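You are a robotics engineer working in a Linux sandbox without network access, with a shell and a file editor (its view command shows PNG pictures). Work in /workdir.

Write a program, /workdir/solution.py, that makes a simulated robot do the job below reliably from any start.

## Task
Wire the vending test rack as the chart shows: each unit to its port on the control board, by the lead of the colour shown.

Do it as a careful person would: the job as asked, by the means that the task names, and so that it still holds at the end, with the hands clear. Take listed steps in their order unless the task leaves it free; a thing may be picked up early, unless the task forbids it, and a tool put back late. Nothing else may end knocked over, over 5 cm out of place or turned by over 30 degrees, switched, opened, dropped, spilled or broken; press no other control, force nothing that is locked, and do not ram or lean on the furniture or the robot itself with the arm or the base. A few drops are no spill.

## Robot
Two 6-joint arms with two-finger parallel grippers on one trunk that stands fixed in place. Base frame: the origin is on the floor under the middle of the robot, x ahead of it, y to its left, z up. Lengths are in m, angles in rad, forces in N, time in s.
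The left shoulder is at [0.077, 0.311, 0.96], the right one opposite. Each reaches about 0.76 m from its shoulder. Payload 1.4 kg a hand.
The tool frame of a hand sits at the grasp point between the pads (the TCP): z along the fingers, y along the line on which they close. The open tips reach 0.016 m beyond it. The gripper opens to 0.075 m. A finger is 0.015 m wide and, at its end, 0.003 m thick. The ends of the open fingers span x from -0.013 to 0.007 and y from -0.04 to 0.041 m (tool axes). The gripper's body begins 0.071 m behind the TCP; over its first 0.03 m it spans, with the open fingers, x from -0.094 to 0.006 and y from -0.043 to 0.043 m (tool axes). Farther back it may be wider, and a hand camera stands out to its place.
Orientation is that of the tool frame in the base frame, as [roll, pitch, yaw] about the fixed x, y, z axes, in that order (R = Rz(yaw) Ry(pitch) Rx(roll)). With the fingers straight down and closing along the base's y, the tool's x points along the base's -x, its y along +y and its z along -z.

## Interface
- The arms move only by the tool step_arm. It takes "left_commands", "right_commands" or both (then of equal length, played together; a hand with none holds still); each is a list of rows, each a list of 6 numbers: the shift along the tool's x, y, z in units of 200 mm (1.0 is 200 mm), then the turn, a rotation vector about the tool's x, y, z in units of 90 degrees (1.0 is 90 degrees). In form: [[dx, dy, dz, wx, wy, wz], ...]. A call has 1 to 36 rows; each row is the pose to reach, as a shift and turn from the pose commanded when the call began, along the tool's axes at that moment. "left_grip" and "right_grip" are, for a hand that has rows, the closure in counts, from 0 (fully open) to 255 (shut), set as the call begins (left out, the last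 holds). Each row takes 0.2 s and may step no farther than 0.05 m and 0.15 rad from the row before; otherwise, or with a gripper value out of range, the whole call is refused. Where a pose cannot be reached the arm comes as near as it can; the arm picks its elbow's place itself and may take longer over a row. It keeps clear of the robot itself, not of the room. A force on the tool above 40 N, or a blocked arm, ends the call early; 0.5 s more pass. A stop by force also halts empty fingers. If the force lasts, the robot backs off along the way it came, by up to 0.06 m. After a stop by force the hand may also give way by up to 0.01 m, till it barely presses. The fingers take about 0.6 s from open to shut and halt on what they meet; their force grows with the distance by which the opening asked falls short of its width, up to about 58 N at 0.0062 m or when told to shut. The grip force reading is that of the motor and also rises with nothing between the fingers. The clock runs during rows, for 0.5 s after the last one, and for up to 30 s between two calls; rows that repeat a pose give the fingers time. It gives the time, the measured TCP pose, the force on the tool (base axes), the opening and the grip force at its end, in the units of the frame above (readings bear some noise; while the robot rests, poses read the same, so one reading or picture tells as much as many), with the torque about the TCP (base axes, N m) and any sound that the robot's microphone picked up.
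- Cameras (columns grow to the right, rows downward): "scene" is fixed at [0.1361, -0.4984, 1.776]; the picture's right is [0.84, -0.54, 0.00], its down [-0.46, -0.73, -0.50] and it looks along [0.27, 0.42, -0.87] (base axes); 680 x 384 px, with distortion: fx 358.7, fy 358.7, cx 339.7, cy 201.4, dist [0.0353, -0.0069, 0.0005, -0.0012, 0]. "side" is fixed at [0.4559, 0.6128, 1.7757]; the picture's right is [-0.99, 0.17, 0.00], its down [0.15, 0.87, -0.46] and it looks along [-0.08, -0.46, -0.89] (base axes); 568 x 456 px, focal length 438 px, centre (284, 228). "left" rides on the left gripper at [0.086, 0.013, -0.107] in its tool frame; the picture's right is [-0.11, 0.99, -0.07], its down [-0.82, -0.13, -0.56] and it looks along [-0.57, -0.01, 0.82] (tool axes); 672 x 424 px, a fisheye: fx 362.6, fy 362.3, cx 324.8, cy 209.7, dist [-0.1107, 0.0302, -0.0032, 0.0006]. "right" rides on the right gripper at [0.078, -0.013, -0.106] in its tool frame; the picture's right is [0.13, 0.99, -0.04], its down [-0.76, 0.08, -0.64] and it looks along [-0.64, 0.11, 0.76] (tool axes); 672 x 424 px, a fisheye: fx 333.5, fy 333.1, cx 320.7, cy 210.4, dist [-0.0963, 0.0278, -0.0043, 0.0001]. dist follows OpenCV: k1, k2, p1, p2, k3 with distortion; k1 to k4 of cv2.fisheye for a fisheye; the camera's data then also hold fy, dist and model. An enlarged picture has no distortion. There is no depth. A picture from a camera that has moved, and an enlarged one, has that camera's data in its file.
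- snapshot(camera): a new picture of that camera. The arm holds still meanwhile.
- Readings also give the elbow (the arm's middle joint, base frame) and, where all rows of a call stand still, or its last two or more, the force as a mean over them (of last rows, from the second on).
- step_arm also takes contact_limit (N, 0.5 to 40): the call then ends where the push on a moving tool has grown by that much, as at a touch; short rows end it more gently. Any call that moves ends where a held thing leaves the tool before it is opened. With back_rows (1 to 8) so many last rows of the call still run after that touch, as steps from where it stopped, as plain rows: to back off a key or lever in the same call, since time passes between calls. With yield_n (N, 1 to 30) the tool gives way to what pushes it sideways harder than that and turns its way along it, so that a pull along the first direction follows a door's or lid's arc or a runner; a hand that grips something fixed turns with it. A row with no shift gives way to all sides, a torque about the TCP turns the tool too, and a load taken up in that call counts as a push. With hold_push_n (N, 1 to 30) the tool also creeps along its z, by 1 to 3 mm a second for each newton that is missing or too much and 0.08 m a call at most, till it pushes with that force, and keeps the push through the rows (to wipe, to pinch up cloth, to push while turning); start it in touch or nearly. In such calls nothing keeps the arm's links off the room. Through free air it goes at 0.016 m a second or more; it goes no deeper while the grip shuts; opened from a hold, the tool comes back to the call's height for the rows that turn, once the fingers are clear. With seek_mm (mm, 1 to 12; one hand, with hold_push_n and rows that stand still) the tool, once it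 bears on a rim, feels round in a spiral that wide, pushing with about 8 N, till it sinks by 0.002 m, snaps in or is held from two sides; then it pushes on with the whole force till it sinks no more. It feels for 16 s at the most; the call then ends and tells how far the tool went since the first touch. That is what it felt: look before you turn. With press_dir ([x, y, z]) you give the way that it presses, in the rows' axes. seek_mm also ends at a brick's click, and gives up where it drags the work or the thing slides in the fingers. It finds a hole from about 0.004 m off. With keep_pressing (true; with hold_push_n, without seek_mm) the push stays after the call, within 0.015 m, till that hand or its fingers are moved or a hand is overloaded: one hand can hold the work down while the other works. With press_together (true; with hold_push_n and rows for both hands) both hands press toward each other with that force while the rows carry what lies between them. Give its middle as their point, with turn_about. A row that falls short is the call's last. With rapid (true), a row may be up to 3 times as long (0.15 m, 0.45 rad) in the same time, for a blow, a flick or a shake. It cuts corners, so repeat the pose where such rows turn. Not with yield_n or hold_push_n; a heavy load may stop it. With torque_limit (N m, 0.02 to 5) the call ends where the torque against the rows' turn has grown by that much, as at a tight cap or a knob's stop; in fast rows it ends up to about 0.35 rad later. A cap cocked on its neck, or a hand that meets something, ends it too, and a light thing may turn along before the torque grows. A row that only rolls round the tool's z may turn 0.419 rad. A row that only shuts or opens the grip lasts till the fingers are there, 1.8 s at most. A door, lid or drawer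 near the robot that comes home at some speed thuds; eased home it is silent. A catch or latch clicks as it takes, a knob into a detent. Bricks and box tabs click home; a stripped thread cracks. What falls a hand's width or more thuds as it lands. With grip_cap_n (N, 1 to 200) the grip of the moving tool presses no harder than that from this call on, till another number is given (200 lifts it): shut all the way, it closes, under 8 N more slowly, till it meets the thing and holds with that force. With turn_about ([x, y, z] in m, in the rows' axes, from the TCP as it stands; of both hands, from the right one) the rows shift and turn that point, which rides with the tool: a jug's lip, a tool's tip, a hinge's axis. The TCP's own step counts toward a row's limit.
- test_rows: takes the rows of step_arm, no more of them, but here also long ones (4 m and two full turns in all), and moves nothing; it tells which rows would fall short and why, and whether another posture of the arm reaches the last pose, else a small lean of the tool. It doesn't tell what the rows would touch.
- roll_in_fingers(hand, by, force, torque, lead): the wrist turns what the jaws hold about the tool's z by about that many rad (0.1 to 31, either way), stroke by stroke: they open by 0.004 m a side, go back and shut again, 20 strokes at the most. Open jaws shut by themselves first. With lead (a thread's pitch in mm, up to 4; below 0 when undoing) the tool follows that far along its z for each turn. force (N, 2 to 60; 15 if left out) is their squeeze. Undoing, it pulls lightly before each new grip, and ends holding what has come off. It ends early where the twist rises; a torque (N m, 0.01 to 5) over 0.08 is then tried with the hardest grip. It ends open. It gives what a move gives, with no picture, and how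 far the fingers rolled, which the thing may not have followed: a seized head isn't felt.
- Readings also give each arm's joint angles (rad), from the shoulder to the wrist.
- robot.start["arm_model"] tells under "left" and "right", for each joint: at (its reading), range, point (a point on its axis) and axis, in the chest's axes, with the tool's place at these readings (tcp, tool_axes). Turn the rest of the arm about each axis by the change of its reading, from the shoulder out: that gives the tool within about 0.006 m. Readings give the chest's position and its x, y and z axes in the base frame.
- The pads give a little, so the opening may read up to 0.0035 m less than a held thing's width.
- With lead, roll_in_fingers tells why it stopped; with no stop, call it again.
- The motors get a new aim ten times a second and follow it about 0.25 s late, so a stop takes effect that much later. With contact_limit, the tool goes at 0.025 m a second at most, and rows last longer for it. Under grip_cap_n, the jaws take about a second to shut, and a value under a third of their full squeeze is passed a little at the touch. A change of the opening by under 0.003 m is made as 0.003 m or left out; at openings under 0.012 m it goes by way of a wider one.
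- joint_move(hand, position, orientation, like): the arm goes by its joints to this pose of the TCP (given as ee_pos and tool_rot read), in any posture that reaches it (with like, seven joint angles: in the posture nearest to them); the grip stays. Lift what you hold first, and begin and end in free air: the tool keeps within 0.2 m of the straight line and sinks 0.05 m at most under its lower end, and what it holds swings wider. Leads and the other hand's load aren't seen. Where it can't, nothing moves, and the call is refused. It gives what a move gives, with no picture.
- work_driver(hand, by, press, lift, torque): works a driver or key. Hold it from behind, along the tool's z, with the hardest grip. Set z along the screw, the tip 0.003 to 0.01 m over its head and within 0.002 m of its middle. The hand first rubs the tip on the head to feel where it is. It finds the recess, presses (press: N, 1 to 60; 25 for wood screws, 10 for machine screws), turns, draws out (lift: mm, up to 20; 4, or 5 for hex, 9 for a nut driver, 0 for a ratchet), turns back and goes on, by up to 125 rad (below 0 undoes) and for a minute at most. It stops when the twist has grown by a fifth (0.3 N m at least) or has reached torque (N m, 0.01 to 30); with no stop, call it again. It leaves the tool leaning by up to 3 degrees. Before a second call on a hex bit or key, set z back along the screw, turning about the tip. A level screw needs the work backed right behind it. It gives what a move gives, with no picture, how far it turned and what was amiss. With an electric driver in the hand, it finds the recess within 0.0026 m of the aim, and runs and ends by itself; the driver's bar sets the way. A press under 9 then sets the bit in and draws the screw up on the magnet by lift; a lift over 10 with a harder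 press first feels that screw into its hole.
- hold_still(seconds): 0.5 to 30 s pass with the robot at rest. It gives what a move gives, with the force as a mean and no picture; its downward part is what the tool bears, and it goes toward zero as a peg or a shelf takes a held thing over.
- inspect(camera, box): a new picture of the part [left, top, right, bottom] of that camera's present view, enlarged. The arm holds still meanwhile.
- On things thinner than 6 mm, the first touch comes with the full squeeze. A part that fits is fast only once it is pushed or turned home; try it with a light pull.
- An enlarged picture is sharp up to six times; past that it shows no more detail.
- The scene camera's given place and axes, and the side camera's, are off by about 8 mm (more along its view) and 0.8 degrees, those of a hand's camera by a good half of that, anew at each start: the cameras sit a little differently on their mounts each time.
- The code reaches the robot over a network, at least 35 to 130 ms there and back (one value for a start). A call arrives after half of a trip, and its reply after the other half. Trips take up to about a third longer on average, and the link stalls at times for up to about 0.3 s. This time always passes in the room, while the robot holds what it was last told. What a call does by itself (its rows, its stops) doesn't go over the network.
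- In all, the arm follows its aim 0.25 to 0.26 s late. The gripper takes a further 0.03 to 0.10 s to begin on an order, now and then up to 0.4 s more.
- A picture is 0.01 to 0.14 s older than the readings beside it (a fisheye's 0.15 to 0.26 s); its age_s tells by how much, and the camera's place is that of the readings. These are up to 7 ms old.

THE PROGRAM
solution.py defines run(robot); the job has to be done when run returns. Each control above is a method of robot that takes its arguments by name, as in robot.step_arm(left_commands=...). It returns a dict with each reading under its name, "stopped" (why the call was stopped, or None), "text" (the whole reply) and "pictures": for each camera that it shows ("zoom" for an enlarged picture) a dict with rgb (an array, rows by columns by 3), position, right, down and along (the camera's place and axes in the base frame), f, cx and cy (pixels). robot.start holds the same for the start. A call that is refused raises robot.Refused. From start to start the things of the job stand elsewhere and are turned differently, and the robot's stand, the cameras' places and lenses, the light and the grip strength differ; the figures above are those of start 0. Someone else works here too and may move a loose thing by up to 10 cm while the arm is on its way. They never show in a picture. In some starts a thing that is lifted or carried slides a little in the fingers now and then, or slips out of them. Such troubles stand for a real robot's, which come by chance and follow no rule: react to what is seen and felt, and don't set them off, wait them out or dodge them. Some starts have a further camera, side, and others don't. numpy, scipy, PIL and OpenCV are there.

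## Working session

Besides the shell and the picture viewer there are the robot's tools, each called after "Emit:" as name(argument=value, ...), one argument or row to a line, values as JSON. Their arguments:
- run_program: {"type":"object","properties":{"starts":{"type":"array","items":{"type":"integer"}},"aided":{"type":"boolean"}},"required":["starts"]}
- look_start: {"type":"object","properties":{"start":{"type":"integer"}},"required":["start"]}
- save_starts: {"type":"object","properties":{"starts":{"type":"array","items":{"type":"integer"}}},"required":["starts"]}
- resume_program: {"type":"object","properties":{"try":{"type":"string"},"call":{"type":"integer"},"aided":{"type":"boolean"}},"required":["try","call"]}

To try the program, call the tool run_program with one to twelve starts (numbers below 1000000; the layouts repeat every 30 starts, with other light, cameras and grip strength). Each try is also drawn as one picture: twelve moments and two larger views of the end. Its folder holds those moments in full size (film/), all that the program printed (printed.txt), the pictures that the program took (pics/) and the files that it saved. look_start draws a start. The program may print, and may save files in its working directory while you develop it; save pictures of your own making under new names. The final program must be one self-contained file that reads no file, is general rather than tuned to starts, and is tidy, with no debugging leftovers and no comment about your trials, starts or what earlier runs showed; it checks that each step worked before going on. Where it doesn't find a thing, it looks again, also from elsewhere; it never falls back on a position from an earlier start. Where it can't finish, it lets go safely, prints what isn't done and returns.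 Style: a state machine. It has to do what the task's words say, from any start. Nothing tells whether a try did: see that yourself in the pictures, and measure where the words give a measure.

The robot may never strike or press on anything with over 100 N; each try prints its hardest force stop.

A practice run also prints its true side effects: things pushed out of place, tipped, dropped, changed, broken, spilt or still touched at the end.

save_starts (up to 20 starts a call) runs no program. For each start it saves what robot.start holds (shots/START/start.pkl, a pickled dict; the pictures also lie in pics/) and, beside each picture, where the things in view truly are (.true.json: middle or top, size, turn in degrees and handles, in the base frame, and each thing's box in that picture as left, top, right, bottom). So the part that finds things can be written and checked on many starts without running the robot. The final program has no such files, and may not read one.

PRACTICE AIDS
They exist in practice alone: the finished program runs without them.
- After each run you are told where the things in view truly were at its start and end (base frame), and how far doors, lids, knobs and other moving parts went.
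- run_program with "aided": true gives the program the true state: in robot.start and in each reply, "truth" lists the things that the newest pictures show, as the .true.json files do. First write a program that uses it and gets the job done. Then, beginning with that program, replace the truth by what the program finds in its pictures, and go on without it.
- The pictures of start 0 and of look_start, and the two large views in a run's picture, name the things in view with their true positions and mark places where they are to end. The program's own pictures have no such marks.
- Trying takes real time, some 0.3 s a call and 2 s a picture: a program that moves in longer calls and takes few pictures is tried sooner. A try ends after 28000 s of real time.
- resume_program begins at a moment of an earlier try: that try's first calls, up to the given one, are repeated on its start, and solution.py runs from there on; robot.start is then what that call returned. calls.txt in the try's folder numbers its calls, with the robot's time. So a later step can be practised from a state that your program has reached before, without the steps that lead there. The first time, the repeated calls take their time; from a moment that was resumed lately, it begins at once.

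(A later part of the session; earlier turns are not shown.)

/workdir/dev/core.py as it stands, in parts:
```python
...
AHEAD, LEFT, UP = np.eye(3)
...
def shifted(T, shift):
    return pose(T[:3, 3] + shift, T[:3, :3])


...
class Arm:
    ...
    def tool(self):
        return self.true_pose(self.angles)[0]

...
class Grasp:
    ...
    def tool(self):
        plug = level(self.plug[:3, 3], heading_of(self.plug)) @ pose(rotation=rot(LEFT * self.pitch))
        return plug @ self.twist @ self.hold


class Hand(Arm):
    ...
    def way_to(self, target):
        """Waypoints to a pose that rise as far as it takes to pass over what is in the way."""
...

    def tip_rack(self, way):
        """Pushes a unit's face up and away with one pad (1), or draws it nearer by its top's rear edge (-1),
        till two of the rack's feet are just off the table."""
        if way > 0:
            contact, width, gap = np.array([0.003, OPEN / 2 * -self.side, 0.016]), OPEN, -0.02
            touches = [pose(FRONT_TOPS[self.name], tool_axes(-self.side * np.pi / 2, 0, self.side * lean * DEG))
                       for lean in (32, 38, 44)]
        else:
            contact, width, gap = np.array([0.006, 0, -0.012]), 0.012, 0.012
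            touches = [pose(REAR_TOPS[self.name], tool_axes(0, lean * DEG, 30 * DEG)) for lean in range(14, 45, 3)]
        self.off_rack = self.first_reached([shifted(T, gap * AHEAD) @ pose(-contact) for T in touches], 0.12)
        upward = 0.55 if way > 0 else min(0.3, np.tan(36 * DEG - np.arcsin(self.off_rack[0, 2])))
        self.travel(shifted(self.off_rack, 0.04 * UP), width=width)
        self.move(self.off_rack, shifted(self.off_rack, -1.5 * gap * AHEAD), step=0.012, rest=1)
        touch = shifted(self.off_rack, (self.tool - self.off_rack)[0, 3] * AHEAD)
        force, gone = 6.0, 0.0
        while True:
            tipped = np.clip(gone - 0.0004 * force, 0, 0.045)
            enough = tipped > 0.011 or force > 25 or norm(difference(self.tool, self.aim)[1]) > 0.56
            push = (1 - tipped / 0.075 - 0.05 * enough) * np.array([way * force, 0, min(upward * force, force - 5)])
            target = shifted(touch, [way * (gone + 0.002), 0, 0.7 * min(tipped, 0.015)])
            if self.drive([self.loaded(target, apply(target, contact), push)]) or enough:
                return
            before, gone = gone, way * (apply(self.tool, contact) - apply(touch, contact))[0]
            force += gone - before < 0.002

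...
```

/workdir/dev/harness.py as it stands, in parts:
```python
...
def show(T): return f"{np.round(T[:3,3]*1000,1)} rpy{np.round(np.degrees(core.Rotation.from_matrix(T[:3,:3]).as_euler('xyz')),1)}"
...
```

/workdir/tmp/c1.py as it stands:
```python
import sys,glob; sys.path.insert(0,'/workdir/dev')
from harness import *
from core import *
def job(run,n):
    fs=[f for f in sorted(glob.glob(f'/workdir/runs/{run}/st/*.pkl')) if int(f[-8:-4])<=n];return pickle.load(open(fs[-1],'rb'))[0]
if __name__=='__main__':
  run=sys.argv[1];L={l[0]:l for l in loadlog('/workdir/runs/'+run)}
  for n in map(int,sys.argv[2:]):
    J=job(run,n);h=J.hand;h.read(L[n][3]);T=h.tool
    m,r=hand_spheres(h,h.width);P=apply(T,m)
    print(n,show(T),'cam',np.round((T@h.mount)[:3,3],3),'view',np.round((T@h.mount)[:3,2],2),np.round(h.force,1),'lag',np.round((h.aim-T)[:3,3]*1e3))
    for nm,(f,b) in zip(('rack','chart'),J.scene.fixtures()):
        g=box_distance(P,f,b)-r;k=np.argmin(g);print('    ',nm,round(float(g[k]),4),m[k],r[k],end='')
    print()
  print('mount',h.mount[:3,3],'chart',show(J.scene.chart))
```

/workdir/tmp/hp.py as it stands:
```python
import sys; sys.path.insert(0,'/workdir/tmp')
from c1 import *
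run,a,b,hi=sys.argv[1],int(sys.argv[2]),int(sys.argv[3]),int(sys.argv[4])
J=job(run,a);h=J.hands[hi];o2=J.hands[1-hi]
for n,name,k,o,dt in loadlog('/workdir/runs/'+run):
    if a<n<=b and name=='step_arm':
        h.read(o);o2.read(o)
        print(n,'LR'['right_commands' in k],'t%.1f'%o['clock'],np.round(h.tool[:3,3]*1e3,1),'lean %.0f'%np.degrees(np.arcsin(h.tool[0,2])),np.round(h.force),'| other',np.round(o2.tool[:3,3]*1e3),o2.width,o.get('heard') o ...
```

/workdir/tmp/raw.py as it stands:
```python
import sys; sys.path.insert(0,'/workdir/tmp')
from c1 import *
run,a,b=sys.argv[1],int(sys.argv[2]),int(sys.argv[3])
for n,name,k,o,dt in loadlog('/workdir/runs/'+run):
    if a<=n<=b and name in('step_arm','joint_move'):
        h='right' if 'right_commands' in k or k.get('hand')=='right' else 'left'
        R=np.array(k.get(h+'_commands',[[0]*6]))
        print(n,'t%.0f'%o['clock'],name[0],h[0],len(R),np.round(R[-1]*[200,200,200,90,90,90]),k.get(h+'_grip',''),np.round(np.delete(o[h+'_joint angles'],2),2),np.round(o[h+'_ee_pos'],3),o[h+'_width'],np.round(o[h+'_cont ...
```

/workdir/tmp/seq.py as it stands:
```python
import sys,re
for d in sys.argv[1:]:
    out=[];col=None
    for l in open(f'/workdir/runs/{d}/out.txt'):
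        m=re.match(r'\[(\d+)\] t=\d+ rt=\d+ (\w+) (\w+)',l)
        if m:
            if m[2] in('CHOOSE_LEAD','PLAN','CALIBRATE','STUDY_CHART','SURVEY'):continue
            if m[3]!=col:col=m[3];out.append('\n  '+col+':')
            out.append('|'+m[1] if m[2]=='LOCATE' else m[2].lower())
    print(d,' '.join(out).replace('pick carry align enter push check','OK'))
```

Emit:
run_program(
  starts=[66,36,96,13],
  aided=true,
)

```text
start 66: the program ran to its end; ended at 464 s after 385 calls; force stops 0; side effects: none; picture: runs/047_start66/film.png
truly, at the start (base frame, m): yellow lead middle [0.66, 0.441, 0.74]; yellow plug middle [0.768, 0.442, 0.745], turned -109.0 degrees; yellow plug middle [0.745, 0.375, 0.745], turned -109.0 degrees; blue lead middle [0.393, 0.116, 0.741]; blue plug middle [0.471, 0.156, 0.745], turned -86.0 degrees; blue plug middle [0.476, 0.087, 0.745], turned -86.0 degrees; green lead middle [0.388, -0.105, 0.741]; green plug middle [0.472, -0.077, 0.745], turned -94.0 degrees; green plug middle [0.467, -0.147, 0.745], turned -94.0 degrees; white lead middle [0.563, -0.254, 0.74]; white plug middle [0.677, -0.256, 0.745], turned -109.0 degrees; white plug middle [0.653, -0.323, 0.745], turned -109.0 degrees; red lead middle [0.577, -0.366, 0.74]; red plug middle [0.693, -0.399, 0.745], turned -123.0 degrees; red plug middle [0.656, -0.458, 0.745], turned -123.0 degrees
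truly, at the end (base frame, m): yellow lead middle [0.66, 0.441, 0.74]; yellow plug middle [0.768, 0.442, 0.745], turned -109.0 degrees; yellow plug middle [0.745, 0.375, 0.745], turned -109.0 degrees; blue lead middle [0.393, 0.116, 0.741]; blue plug middle [0.471, 0.156, 0.745], turned -86.0 degrees; blue plug middle [0.476, 0.087, 0.745], turned -86.0 degrees; green lead middle [0.388, -0.105, 0.741]; green plug middle [0.472, -0.077, 0.745], turned -94.0 degrees; green plug middle [0.467, -0.147, 0.745], turned -94.0 degrees; white lead middle [0.516, -0.269, 0.764]; white plug middle [0.623, -0.242, 0.745], turned -97.0 degrees; white plug middle [0.584, -0.336, 0.75], turned -105.0 degrees; red lead middle [0.582, -0.374, 0.74]; red plug middle [0.706, -0.408, 0.745], turned -117.0 degrees; red plug middle [0.656, -0.459, 0.745], turned -120.0 degrees; vending test rack middle [0.584, 0.029, 0.801], turned -97.0 degrees

start 36: the program ran to its end; ended at 486 s after 396 calls; force stops 0; side effects: vr rack tipped; vr rack was pushed out of place; picture: runs/047_start36/film.png
truly, at the start (base frame, m): yellow lead middle [0.66, 0.441, 0.735]; yellow plug middle [0.768, 0.442, 0.739], turned -109.0 degrees; yellow plug middle [0.745, 0.375, 0.739], turned -109.0 degrees; blue lead middle [0.393, 0.116, 0.735]; blue plug middle [0.471, 0.156, 0.739], turned -86.0 degrees; blue plug middle [0.476, 0.087, 0.739], turned -86.0 degrees; green lead middle [0.388, -0.105, 0.735]; green plug middle [0.472, -0.077, 0.739], turned -94.0 degrees; green plug middle [0.467, -0.147, 0.739], turned -94.0 degrees; white lead middle [0.563, -0.254, 0.734]; white plug middle [0.677, -0.256, 0.739], turned -109.0 degrees; white plug middle [0.653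, -0.323, 0.739], turned -109.0 degrees; red lead middle [0.577, -0.366, 0.734]; red plug middle [0.693, -0.399, 0.739], turned -123.0 degrees; red plug middle [0.656, -0.458, 0.739], turned -123.0 degrees
truly, at the end (base frame, m): yellow lead middle [0.66, 0.441, 0.735]; yellow plug middle [0.768, 0.442, 0.739], turned -109.0 degrees; yellow plug middle [0.745, 0.375, 0.739], turned -109.0 degrees; blue lead middle [0.393, 0.116, 0.735]; blue plug middle [0.471, 0.156, 0.739], turned -86.0 degrees; blue plug middle [0.476, 0.087, 0.739], turned -86.0 degrees; green lead middle [0.388, -0.105, 0.735]; green plug middle [0.472, -0.077, 0.739], turned -94.0 degrees; green plug middle [0.467, -0.147, 0.739], turned -94.0 degrees; white lead middle [0.537, -0.376, 0.743]; white plug middle [0.581, -0.278, 0.739], turned -81.0 degrees; white plug middle [0.642, -0.442, 0.739], turned -90.0 degrees; red lead middle [0.574, -0.389, 0.734]; red plug middle [0.7, -0.404, 0.739], turned -110.0 degrees; red plug middle [0.661, -0.462, 0.739], turned -109.0 degrees; vending test rack middle [0.665, -0.039, 0.782], turned -102.0 degrees

start 96: the program ran to its end; ended at 115 s after 90 calls; force stops 0; side effects: none; picture: runs/047_start96/film.png
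truly, at the start (base frame, m): yellow lead middle [0.612, 0.493, 0.75]; yellow plug middle [0.72, 0.494, 0.754], turned -109.0 degrees; yellow plug middle [0.697, 0.427, 0.754], turned -109.0 degrees; blue lead middle [0.345, 0.168, 0.75]; blue plug middle [0.423, 0.208, 0.754], turned -86.0 degrees; blue plug middle [0.428, 0.139, 0.754], turned -86.0 degrees; green lead middle [0.34, -0.053, 0.75]; green plug middle [0.424, -0.025, 0.754], turned -94.0 degrees; green plug middle [0.419, -0.095, 0.754], turned -94.0 degrees; white lead middle [0.515, -0.202, 0.75]; white plug middle [0.629, -0.204, 0.755], turned -109.0 degrees; white plug middle [0.605, -0.271, 0.754], turned -109.0 degrees; red lead middle [0.529, -0.314, 0.75]; red plug middle [0.645, -0.347, 0.754], turned -123.0 degrees; red plug middle [0.608, -0.406, 0.754], turned -123.0 degrees
truly, at the end (base frame, m): yellow lead middle [0.612, 0.493, 0.75]; yellow plug middle [0.72, 0.494, 0.754], turned -109.0 degrees; yellow plug middle [0.697, 0.427, 0.754], turned -109.0 degrees; blue lead middle [0.345, 0.168, 0.75]; blue plug middle [0.423, 0.208, 0.754], turned -86.0 degrees; blue plug middle [0.428, 0.139, 0.754], turned -86.0 degrees; green lead middle [0.34, -0.053, 0.75]; green plug middle [0.424, -0.025, 0.754], turned -94.0 degrees; green plug middle [0.419, -0.095, 0.754], turned -94.0 degrees; white lead middle [0.515, -0.202, 0.75]; white plug middle [0.627, -0.204, 0.755], turned -98.0 degrees; white plug middle [0.605, -0.271, 0.754], turned -109.0 degrees; red lead middle [0.529, -0.314, 0.75]; red plug middle [0.645, -0.347, 0.754], turned -123.0 degrees; red plug middle [0.608, -0.406, 0.754], turned -123.0 degrees; wiring chart middle [0.702, 0.086, 0.88], turned -90.0 degrees

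start 13: the program ran to its end; ended at 185 s after 150 calls; force stops 0; side effects: none; picture: runs/047_start13/film.png
truly, at the start (base frame, m): yellow lead middle [0.63, 0.371, 0.733]; yellow plug middle [0.724, 0.424, 0.738], turned -80.0 degrees; yellow plug middle [0.736, 0.355, 0.738], turned -80.0 degrees; blue lead middle [0.33, 0.099, 0.734]; blue plug middle [0.411, 0.135, 0.738], turned -90.0 degrees; blue plug middle [0.411, 0.065, 0.738], turned -90.0 degrees; green lead middle [0.335, -0.109, 0.734]; green plug middle [0.416, -0.073, 0.738], turned -89.0 degrees; green plug middle [0.417, -0.143, 0.738], turned -89.0 degrees; white lead middle [0.548, -0.301, 0.733]; white plug middle [0.659, -0.275, 0.738], turned -95.0 degrees; white plug middle [0.653, -0.345, 0.738], turned -95.0 degrees; red lead middle [0.638, -0.484, 0.733]; red plug middle [0.719, -0.395, 0.738], turned -59.0 degrees; red plug middle [0.755, -0.454, 0.738], turned -59.0 degrees
truly, at the end (base frame, m): yellow lead middle [0.641, 0.375, 0.733]; yellow plug middle [0.729, 0.425, 0.738], turned -87.0 degrees; yellow plug middle [0.753, 0.357, 0.738], turned -78.0 degrees; blue lead middle [0.33, 0.099, 0.734]; blue plug middle [0.411, 0.135, 0.738], turned -90.0 degrees; blue plug middle [0.411, 0.065, 0.738], turned -90.0 degrees; green lead middle [0.335, -0.109, 0.734]; green plug middle [0.416, -0.073, 0.738], turned -89.0 degrees; green plug middle [0.417, -0.143, 0.738], turned -89.0 degrees; white lead middle [0.529, -0.371, 0.736]; white plug middle [0.624, -0.387, 0.741], turned -92.0 degrees; white plug middle [0.629, -0.431, 0.738], turned -111.0 degrees; red lead middle [0.639, -0.485, 0.733]; red plug middle [0.72, -0.395, 0.738], turned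 -56.0 degrees; red plug middle [0.755, -0.454, 0.738], turned -59.0 degrees; vending test rack middle [0.532, 0.039, 0.793], turned -89.0 degrees
```

```bash
cd /workdir && for s in 66 36 96 13; do echo "== $s"; grep -E "FREED|RACK|Traceback|!!" runs/047_start$s/out.txt | cut -c1-100; python tmp/seq.py 047_start$s; done
```

```text
== 66
   RACK ([0.579, 0.03, 0.801], -91.0, 0)
   RACK up ([0.575, 0.03, 0.803], -91.0, 4)
   RACK up ([0.587, 0.031, 0.801], -92.0, 1)
   RACK up ([0.585, 0.031, 0.801], -92.0, 0)
   RACK up ([0.597, 0.03, 0.802], -93.0, 2)
   RACK up ([0.601, 0.03, 0.803], -95.0, 3)
   RACK up ([0.6, 0.029, 0.801], -93.0, 0)
      !! left stopped in row 1 (left hand): the arm was blocked; the commanded pose is now the measu
   RACK up ([0.603, 0.027, 0.801], -94.0, 0)
      !! right stopped in row 9 (right hand): the arm was blocked; the commanded pose is now the mea
047_start66 
  white: |46 pick hoist free free put_back |104 plan_drag drag free free free free put_back |222 plan_drag drag free free free free put_back |343 plan_drag drag withdraw
== 36
   RACK ([0.579, 0.03, 0.795], -91.0, 0)
   RACK up ([0.574, 0.03, 0.798], -91.0, 5)
   RACK up ([0.589, 0.031, 0.795], -93.0, 0)
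   RACK up ([0.581, 0.031, 0.799], -93.0, 7)
   RACK up ([0.597, 0.03, 0.795], -94.0, 1)
   RACK up ([0.6, 0.03, 0.797], -97.0, 3)
   RACK up ([0.596, 0.029, 0.795], -96.0, 0)
   RACK up ([0.608, 0.027, 0.801], -96.0, 10)
      !! right None thud, thud [ -31.7 -270.7   46.8] rpy[178.9  46.2 136.6] [-6.  -4.7  2.5]
047_start36 
  white: |46 pick hoist free free put_back |104 plan_drag drag free free free free put_back |220 plan_drag drag free free free free put_back |334 plan_drag drag set_aside
== 96
   RACK ([0.531, 0.082, 0.81], -91.0, 0)
      !! right stopped in row 3 (right hand): the held thing left the tool; the commanded pose is no
FREED white
047_start96 
  white: |46 pick withdraw |59 pick hoist
== 13
   RACK ([0.525, 0.037, 0.794], -88.0, 0)
   RACK up ([0.505, 0.037, 0.803], -88.0, 17)
   RACK up ([0.532, 0.039, 0.793], -89.0, 0)
FREED white
047_start13 
  white: |46 pick hoist free free
```

```bash
cd /workdir && grep -n "RACK up" runs/047_start36/out.txt | tail -1; tail -32 runs/047_start36/out.txt | cut -c1-190; echo; tail -28 runs/047_start66/out.txt | cut -c1-190
```

```text
160:   RACK up ([0.608, 0.027, 0.801], -96.0, 10)
[330] t=418 rt=718 FREE white None 
[330] t=418 rt=718 PUT_BACK white None ([ 124.2 -265.7    7. ] rpy[-0.  2. -1.], [ 110.8 -367.7    9. ] rpy[ -0. -10.   3.])
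      !! right None thud, thud [ -31.7 -270.7   46.8] rpy[178.9  46.2 136.6] [-6.  -4.7  2.5]
[334] t=426 rt=742 CHOOSE_LEAD white None ([  17.3 -250.3   13. ] rpy[ 0.  0. 18.], [  -2.7 -382.3   13. ] rpy[  0.  -2. -30.])
[334] t=426 rt=742 LOCATE white None 
      sight_rack False W [542.5  38.4 731.3] rpy[ 0.1  0.2 -5.1]
      sight_rack True W [560.7  27.2 739.7] rpy[ 0.1  0.2 -6.8]
      confirm ([ 149.5 -263.2    7.6] rpy[ 1.2  2.2 96.8], 0.37) 
      confirm ([ -56.4 -306.     7.4] rpy[  2.2  -5.1 120. ], 0.36) 
      confirm ([539.2  60.1   6.8] rpy[   1.6    4.  -149.3], 0.45) 
      confirm ([ 164.4 -294.4    7.4] rpy[ 0.8 -0.5 91.1], 0.33) 
      confirm ([ 160.9 -349.7    8.6] rpy[  3.5  19.8 -77. ], 0.48) 
      confirm ([ 221.5 -186.5    6. ] rpy[ -0.4   0.6 -63.3], 0.39) 
      confirm ([ 163.6 -240.5    5.8] rpy[ 1.2 -1.1 86.9], 0.46) 
      confirm ([ 122.5 -267.4    8.7] rpy[  1.3   4.1 169. ], 0.45) 
      confirm ([ 160.1 -287.4    6.1] rpy[ -2.7  17.4 -80.3], 0.41) 
      confirm ([ 151.5 -215.2    8.6] rpy[  3.7   3.4 172. ], 0.50) 
      confirm ([ 150.8 -240.6    7.2] rpy[  1.2   4.3 172.6], 0.50) 
      confirm ([ 145.5 -312.1    7. ] rpy[ -0.3   2.5 174.3], 0.46) 
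      confirm ([ -38.3 -334.7    4.1] rpy[ -0.1  -6.  126.9], 0.37) 
      confirm ([ 173.4 -260.9    7.9] rpy[ -2.7  -2.8 166.8], 0.31) 
      confirm ([ 163.9 -381.2    8.2] rpy[ -1.5  -4.7 174.6], 0.47) 
      confirm ([ 248.5 -148.4   21.8] rpy[  0.    0.  -99.8], 0.00) 
      confirm ([ 226.6 -209.1    5.1] rpy[   0.5   -1.7 -109.3], 0.20) 
[370] t=455 rt=784 PLAN_DRAG white None 
      plan_grasp (twist  rpy[0. 0. 0.] hold [-10.3   0.   11. ] rpy[180.  40. 180.] open 0.034 plug [ -42.1 -284.7    3.5] rpy[  0.    0.  -31.3], [  20. -400.   12.] rpy[  0.    0.  -14.2])
[380] t=468 rt=797 DRAG white None ([  17.3 -250.3   13. ] rpy[ 0.  0. 18.], [  -2.7 -382.3   14. ] rpy[ -0.  -3. -31.])
      settle True [0.4 1.  0.4]
      pull True [   4. -379.   35.]
[393] t=482 rt=823 SET_ASIDE white None 
[396] t=486 rt=828 CHOOSE_LEAD white None ([  17.5 -251.2   13. ] rpy[ 0.  0. 21.], [ 111.3 -399.    13. ] rpy[ 0.  0. 12.])
END [] 0

      confirm ([  -2.3 -322.6    7.3] rpy[ -1.3  -1.6 136. ], 0.31) 
      confirm ([  -7.4 -304.7    5.6] rpy[ -0.6   0.7 115.7], 0.46) 
      confirm ([ 110.8 -277.     8.4] rpy[ -2.6  -0.9 102.4], 0.30) 
      confirm ([ 293.9 -186.1    7.3] rpy[-0.1  1.8 94. ], 0.38) 
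      confirm ([   0.7 -263.9    4.9] rpy[ 0.9  0.8 89.4], 0.41) 
      confirm ([   4.4 -321.7    7.4] rpy[  1.8  -2.7 -58.8], 0.29) 
      confirm ([ -4.2 234.6   9.3] rpy[ 0.   0.  95.1], 0.00) 
[369] t=442 rt=779 PLAN_DRAG white None 
      plan_grasp None 
      plan_grasp None 
      plan_grasp None 
      plan_grasp None 
      plan_grasp None 
      plan_grasp None 
      plan_grasp None 
      plan_grasp None 
      plan_grasp None 
      plan_grasp None 
      plan_grasp None 
      plan_grasp None 
      plan_grasp None 
      plan_grasp (twist . ] rpy[ 0.  0. 28.] hold [-10.3   0.   11. ] rpy[180.  40. 180.] open 0.025 plug [  22.6 -342.2    3.5] rpy[  0.    0.  -34.7], [  20. -400.   12.] rpy[  0.    0.  -
[379] t=455 rt=791 DRAG white None ([ 121.7 -264.2    7. ] rpy[0. 0. 0.], [  94.5 -362.3   12. ] rpy[ -0. -29.  -8.])
      !! right stopped in row 9 (right hand): the arm was blocked; the commanded pose is now the measured one None [ 114.2 -314.7  275.4] rpy[-179.8   36.9  178.9] [-1.2  0.5 -0.7]
      settle False [102.   26.5 253.2]
[383] t=462 rt=795 WITHDRAW white None 
[385] t=464 rt=797 CHOOSE_LEAD white None ([ 121.7 -264.2    7. ] rpy[0. 0. 0.], [  94.5 -362.3   12. ] rpy[ -0. -29.  -8.])
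END [] 0
```

View /workdir/runs/047_start36/film.png

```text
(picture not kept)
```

```bash
cd /workdir && python tmp/hp.py 047_start36 318 334 1 | cut -c1-140; cat > tmp/t.py <<'E'
import sys; sys.path.insert(0,'/workdir/tmp')
from c1 import *
J=job('047_start36',330);h=J.hand
print([show(T) for T in h.way_to(shifted(J.grasp.tool(),.03*UP))],show(h.aim))
J=job('047_start66',379);h=J.hand
print([show(T) for T in h.way_to(shifted(J.grasp.tool(),.03*UP))],show(h.aim),show(h.tool),np.round(h.angles,2),np.round(h.command,2))
E
python tmp/t.py; python tmp/raw.py 047_start66 378 381 | cut -c1-400; grep -n -E "PUT_BACK|thud|sight_rack" runs/047_start66/out.txt | tail -9 | cut -c1-150
```

```text
319 R t401.2 [ -16.9 -315.7   25.4] lean 38 [-2. 12. -1.] | other [ 45. 238. 165.] 0.075 
320 R t402.2 [ -13.3 -319.2   19.6] lean 37 [-5. 16.  1.] | other [ 45. 238. 164.] 0.075 
321 R t403.2 [ -15.6 -315.9   24.1] lean 37 [ 4. 10. -3.] | other [ 45. 238. 165.] 0.075 
322 R t404.2 [ -14.7 -316.    30.5] lean 35 [-5. 13. -5.] | other [ 47. 238. 166.] 0.075 
323 R t405.2 [ -16.2 -315.5   26.8] lean 37 [ 1. 10.  2.] | other [ 47. 238. 166.] 0.075 
326 L t409.7 [ -19.5 -313.    22.2] lean 36 [ 2. 11. -3.] | other [  4. 237. 135.] 0.075 
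327 L t410.9 [ -19.5 -313.    22.2] lean 36 [ 2. 11. -4.] | other [  2. 237. 194.] 0.075 
328 L t414.7 [ -19.5 -313.    22.2] lean 36 [ 2. 12. -2.] | other [-70. 161. 198.] 0.075 
330 L t417.8 [ -20.  -313.7   20.5] lean 36 [ 1. 10. -3.] | other [-303.  385.  266.] 0.075 
331 R t422.3 [ -30.1 -269.5   46.8] lean 33 [-6. -5.  2.] | other [-303.  385.  266.] 0.075 thud, thud
332 R t423.3 [ -29.2 -271.1   19.8] lean 32 [-1. -0.  3.] | other [-303.  385.  266.] 0.075 
333 R t424.7 [ -29.1 -270.9   20. ] lean 32 [-0. -0.  2.] | other [-303.  385.  266.] 0.075 
334 R t426.3 [ -33.6 -273.8   62.1] lean 32 [ 1. -0. -1.] | other [-303.  385.  266.] 0.075 
['[ -27.7 -379.8  160. ] rpy[-180.   46.  138.]', '[ -33.4 -271.5  160. ] rpy[180.   46.  137.4]', '[ -33.4 -271.5   43.3] rpy[180.   46.  137.4]'] [ -27.7 -379.8   28.3] rpy[-180.   46.  138.]
['[ 120.6 -313.6  309. ] rpy[176.5  44.2 178.7]', '[  12.7 -341.1   80. ] rpy[180.   40.  173.3]', '[  12.7 -341.1   44.5] rpy[180.   40.  173.3]'] [ 130.5 -311.9  309. ] rpy[176.5  44.2 178.7] [ 129.4 -310.   310.7] rpy[ 178.8   43.7 -179.9] [0.06 0.9  0.29 1.16 1.68 0.08] [0.05 0.82 0.47 1.06 1.65 0.09]
378 t455 s r 9 [-165.  -48.  -38.    4.  -33.    9.] 0 [0.06 0.93 0.23 1.19 1.68 0.08] [ 0.631 -0.28   1.067] 0.075 [-0. -0.  1.]  
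380 t459 s r 9 [273. -25. 105.   7.   5.   4.] 170 [0.06 1.08 0.02 1.38 1.7  0.11] [ 0.616 -0.282  1.031] 0.0249 [-1.  1. -1.] stopped in row 9 ( 
381 t460 s r 20 [239. -16. 144.   4.  -3.   4.]  [0.06 1.08 0.02 1.38 1.7  0.11] [ 0.616 -0.282  1.031] 0.0249 [-1.  0. -1.]  OOR
90:      sight_rack True W [530.   34.3 735. ] rpy[-0.   0.2 -1.8]
106:      sight_rack True W [541.9  34.9 735.6] rpy[-0.   0.2 -2.7]
108:[218] t=266 rt=378 PUT_BACK white None ([ 147.7 -278.3    7. ] rpy[  0.   3. -19.], [ 123.3 -367.7    7. ] rpy[ 0.  0. -2.])
111:      sight_rack True W [535.8  38.2 736.2] rpy[ 0.   0.1 -2.9]
130:      sight_rack True W [543.4  36.7 735.7] rpy[-0.   0.2 -5. ]
150:      sight_rack True W [546.6  34.6 735.4] rpy[-0.   0.2 -3.5]
167:      sight_rack True W [549.4  32.7 735.1] rpy[-0.   0.2 -3.6]
169:[339] t=412 rt=722 PUT_BACK white None ([ 127.9 -268.2    8. ] rpy[-0.  6. -8.], [ 118.2 -388.2   10. ] rpy[  0. -12.  -9.])
172:      sight_rack True W [536.1  47.1 747.4] rpy[ 0.   0.1 -6.4]
```

```bash
cd /workdir; grep -E "FREE |tip_rack|RACK up|pull " runs/047_start36/out.txt | awk '/FREE/{n++} n==3||n==5||n==7||n==9' | sed 's/tip_rack//; s/  */ /g' | cut -c1-70
```

```text
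[127] t=163 rt=138 FREE white None 
 9.0 [ 24.4 236.5 138.4] lag 0.102 [-11. 0. -4.] 0.075
 10.0 [ 25. 236.6 139.3] lag 0.116 [-2. -2. -4.] 0.075
 11.0 [ 25.5 236.3 139.7] lag 0.131 [-12. -1. -4.] 0.075
 12.0 [ 26.1 236.4 140.4] lag 0.143 [-16. 1. -7.] 0.075
 13.0 [ 31.9 236.5 144.6] lag 0.149 [-12. -0. -1.] 0.075
 13.0 [ 33. 236.9 145.2] lag 0.144 [-6. -1. -4.] 0.075
 14.0 [ 42.2 237.6 152.7] lag 0.144 [-16. 0. -4.] 0.075
 14.0 [ 42.6 237. 150. ] lag 0.125 [-24. 2. -5.] 0.075
 pull False [ -32. -326. 30.]
 pull False [ -31. -326. 32.]
 RACK up ([0.589, 0.031, 0.795], -93.0, 0)
[190] t=240 rt=309 FREE white None 
 pull False [ -11. -339. 25.]
 9.0 [ 26.6 235.9 140.4] lag 0.102 [-4. -0. -4.] 0.075
 10.0 [ 27.3 237.1 140.7] lag 0.117 [-8. -1. -3.] 0.075
 11.0 [ 27.7 237.2 141.6] lag 0.133 [-4. -2. -5.] 0.075
 12.0 [ 28.7 236.8 142.6] lag 0.144 [-14. -0. -5.] 0.075
 13.0 [ 30.3 237. 144.1] lag 0.155 [-12. -1. -6.] 0.075
 14.0 [ 41.2 236.2 153.6] lag 0.153 [-7. -1. -2.] 0.075
 14.0 [ 40.1 237.2 149.6] lag 0.134 [-11. 0. -2.] 0.075
 pull False [ -2. -348. 23.]
 pull False [ -3. -347. 24.]
 RACK up ([0.597, 0.03, 0.795], -94.0, 1)
[244] t=310 rt=443 FREE white None 
 9.0 [ 27.2 238. 138.9] lag 0.105 [-19. -0. -3.] 0.075
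 10.0 [ 27.9 237.4 139.9] lag 0.120 [-15. -1. -5.] 0.075
 11.0 [ 28.9 235.9 141. ] lag 0.135 [-4. 0. -3.] 0.075
 12.0 [ 30.3 238. 142.4] lag 0.147 [-16. -1. -4.] 0.075
 13.0 [ 42.3 238. 149.9] lag 0.147 [-16. 0. -5.] 0.075
 13.0 [ 42.5 237.9 148.8] lag 0.124 [-6. 0. -3.] 0.075
 pull False [ -26. -292. 22.]
 pull False [ -24. -294. 24.]
 RACK up ([0.6, 0.03, 0.797], -97.0, 3)
[303] t=383 rt=623 FREE white None 
 pull False [ -25. -298. 22.]
 9.0 [ 26.8 236.4 141.4] lag 0.104 [-13. 0. -4.] 0.075
 10.0 [ 28.3 236.5 142.9] lag 0.118 [-16. 1. -6.] 0.075
 11.0 [ 31. 236.4 145.9] lag 0.131 [-18. 1. -5.] 0.075
 11.0 [ 31.4 237. 144.7] lag 0.129 [-12. 0. -2.] 0.075
 12.0 [ 32.5 237.3 146.6] lag 0.140 [-7. -1. -2.] 0.075
 13.0 [ 38.9 236.5 152.6] lag 0.143 [-18. -1. -2.] 0.075
 13.0 [ 44.4 236.9 163.5] lag 0.123 [-17. -1. -2.] 0.075
 13.0 [ 45.1 238.1 164.3] lag 0.107 [-10. -0. 1.] 0.075
 pull False [ -16. -316. 24.]
 pull False [ -16. -316. 27.]
 RACK up ([0.608, 0.027, 0.801], -96.0, 10)
```

```bash
cd /workdir && for r in 047_start13 042_start3 042_start13 047_start66; do echo $r; grep -E "FREE |tip_rack|RACK up|pull " runs/$r/out.txt | grep -B9 -E "RACK up.*, (17|18)\)|0.585, 0.031, 0.801|0.6, 0.029" | sed 's/tip_rack//; s/  */ /g' | cut -c1-70; done
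```

```text
047_start13
 17.0 [ 86.8 251.3 126.9] lag 0.081 [14. -1. -0.] 0.0122
 17.0 [ 87. 250.9 128. ] lag 0.081 [18. -1. -2.] 0.0122
 18.0 [ 86. 251.4 127.4] lag 0.085 [14. 0. -4.] 0.0122
 19.0 [ 85.8 251.4 127.4] lag 0.089 [10. 2. -3.] 0.0122
 20.0 [ 67.9 251.3 136.9] lag 0.077 [7. 1. 2.] 0.0118
 20.0 [ 55.9 251.5 141.8] lag 0.055 [ 2. 1. -0.] 0.0122
 pull False [ 138. -398. 35.]
 pull True [ 126. -366. 85.]
 pull False [ 115. -367. 106.]
 RACK up ([0.505, 0.037, 0.803], -88.0, 17)
042_start3
 17.0 [ 86.7 252.2 127.6] lag 0.083 [19. -1. -2.] 0.0122
 18.0 [ 86.2 252.2 127.5] lag 0.088 [20. 0. -3.] 0.0122
 19.0 [ 86.1 252. 127.1] lag 0.093 [10. 2. -4.] 0.0122
 20.0 [ 85.9 252.4 127.6] lag 0.097 [19. 1. -4.] 0.0122
 21.0 [ 62.8 253.3 138.6] lag 0.079 [12. -3. 4.] 0.012
 21.0 [ 52.8 252.6 142.5] lag 0.056 [5. 0. 2.] 0.012
 pull False [ 106. -382. 37.]
 pull True [ 111. -352. 64.]
 pull False [ 99. -356. 86.]
 RACK up ([0.513, 0.071, 0.805], -91.0, 18)
042_start13
 19.0 [ 92. 250.7 124.1] lag 0.099 [28. -3. -5.] 0.0118
 20.0 [ 91.3 251.5 122.7] lag 0.104 [10. 2. -5.] 0.0118
 21.0 [ 91.1 251.4 123. ] lag 0.109 [18. 1. -4.] 0.0118
 22.0 [ 90.9 251.4 123.5] lag 0.114 [24. -0. -5.] 0.0118
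 23.0 [ 48.6 254.2 143.8] lag 0.077 [14. -5. 6.] 0.0114
 23.0 [ 52. 254.9 142.3] lag 0.053 [13. -1. 3.] 0.0114
 pull False [ 90. -437. 40.]
 pull True [ 96. -385. 108.]
 pull False [ 82. -379. 129.]
 RACK up ([0.504, 0.037, 0.803], -87.0, 17)
047_start66
 16.0 [ 91.2 249.7 126.9] lag 0.091 [22. -2. 0.] 0.0125
 17.0 [ 89.4 250.4 127.5] lag 0.095 [16. -1. 2.] 0.0125
 18.0 [ 86.6 249.7 129.5] lag 0.098 [16. -1. 2.] 0.0125
 18.0 [ 86.1 249.3 129.4] lag 0.095 [14. -0. 0.] 0.0124
 19.0 [ 84.3 250.7 130.8] lag 0.099 [17. -0. 2.] 0.0124
 20.0 [ 79.5 250.4 132.9] lag 0.100 [11. -0. 3.] 0.0124
 20.0 [ 77.5 251.1 135.3] lag 0.090 [21. -2. 1.] 0.0124
 pull False [ -4. -331. 22.]
 pull False [ -4. -332. 23.]
 RACK up ([0.585, 0.031, 0.801], -92.0, 0)
--
 15.0 [ 87.9 251.4 129.7] lag 0.087 [19. 0. 3.] 0.0117
 16.0 [ 86.8 252.6 129.5] lag 0.091 [ 9. -0. 1.] 0.0117
 17.0 [ 86.1 252.2 129.6] lag 0.096 [6. 2. 1.] 0.0118
 18.0 [ 85.3 253.4 130.8] lag 0.101 [21. -1. 0.] 0.0118
 19.0 [ 83.4 252.7 132.3] lag 0.105 [23. -1. 2.] 0.0118
 20.0 [ 82. 252.3 132.6] lag 0.108 [19. 0. 2.] 0.0118
 21.0 [ 81. 251.8 133.1] lag 0.105 [17. 1. 2.] 0.0117
 pull False [ -9. -317. 19.]
 pull False [ -7. -317. 18.]
 RACK up ([0.6, 0.029, 0.801], -93.0, 0)
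```

```bash
cd /workdir && cat > tmp/ft.py <<'E'
import glob,re,sys
for f in sorted(sum([glob.glob(f'/workdir/runs/{r}_*/out.txt') for r in sys.argv[1:]],[])):
    seq=[];out=[]
    for l in list(open(f))+['']:
        m=re.match(r'\s+tip_rack ([\d.]+) \[\s*([-\d.]+)\s+([-\d.]+)\s+([-\d.]+)\s*\] lag ([\d.]+)',l)
        if m: seq.append(list(map(float,m.groups())))
        elif seq and '!!' not in l:
            if seq[0][1]>75: out.append('%s F%.0f lag%.0f x%.0f z%.0f'%('L' if seq[0][2]>0 else 'R',seq[-1][0],1e3*max(s[4] for s in seq),seq[0][1]-min(s[1] for s in seq),seq[-1][3]-seq[0][3]))
            seq=[]
    if out: print(f.split('/')[3],' | '.join(out))
E
python tmp/ft.py 037 039 040 041 042 047
```

```text
039_start30 L F15 lag79 x8 z6
039_start31 L F18 lag83 x21 z13
039_start33 L F19 lag94 x12 z8
039_start39 R F17 lag89 x16 z10
039_start40 L F16 lag79 x10 z7
039_start41 L F18 lag90 x9 z6
039_start43 L F22 lag99 x8 z7 | L F18 lag84 x14 z10
039_start44 R F19 lag102 x22 z13 | L F16 lag78 x8 z6
039_start45 R F17 lag88 x9 z7
040_start66 L F20 lag100 x7 z4
040_start68 R F19 lag113 x6 z5 | R F22 lag129 x8 z5 | L F20 lag108 x15 z9
040_start76 L F17 lag82 x11 z7
040_start81 R F20 lag120 x6 z3
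040_start86 R F16 lag86 x12 z8
041_start1 L F18 lag99 x8 z5 | L F16 lag86 x6 z4 | L F17 lag94 x8 z6 | L F18 lag95 x9 z5
041_start30 L F15 lag77 x9 z6
041_start36 L F19 lag98 x9 z6
041_start38 R F20 lag133 x15 z8 | L F22 lag116 x10 z6 | L F17 lag89 x3 z1
041_start59 R F19 lag103 x8 z4
041_start66 L F23 lag109 x8 z5 | L F20 lag98 x7 z6 | L F18 lag91 x9 z6
041_start68 R F18 lag121 x8 z6 | L F21 lag114 x13 z8
041_start86 R F17 lag87 x9 z7
042_start1 L F26 lag130 x13 z8 | L F19 lag105 x17 z10
042_start13 L F19 lag92 x19 z11 | L F23 lag114 x46 z19
042_start3 L F21 lag97 x43 z20
042_start36 L F23 lag115 x15 z10 | L F20 lag97 x14 z8
042_start38 R F21 lag122 x13 z8 | L F20 lag107 x18 z10
042_start66 L F22 lag107 x18 z11 | L F19 lag93 x14 z8 | L F19 lag91 x14 z7
042_start70 L F16 lag82 x15 z9
047_start13 L F20 lag89 x39 z19
047_start36 L F25 lag119 x18 z14 | L F20 lag100 x18 z10 | L F21 lag115 x14 z10
047_start66 L F23 lag109 x16 z12 | L F20 lag100 x18 z11 | L F21 lag108 x13 z8
```

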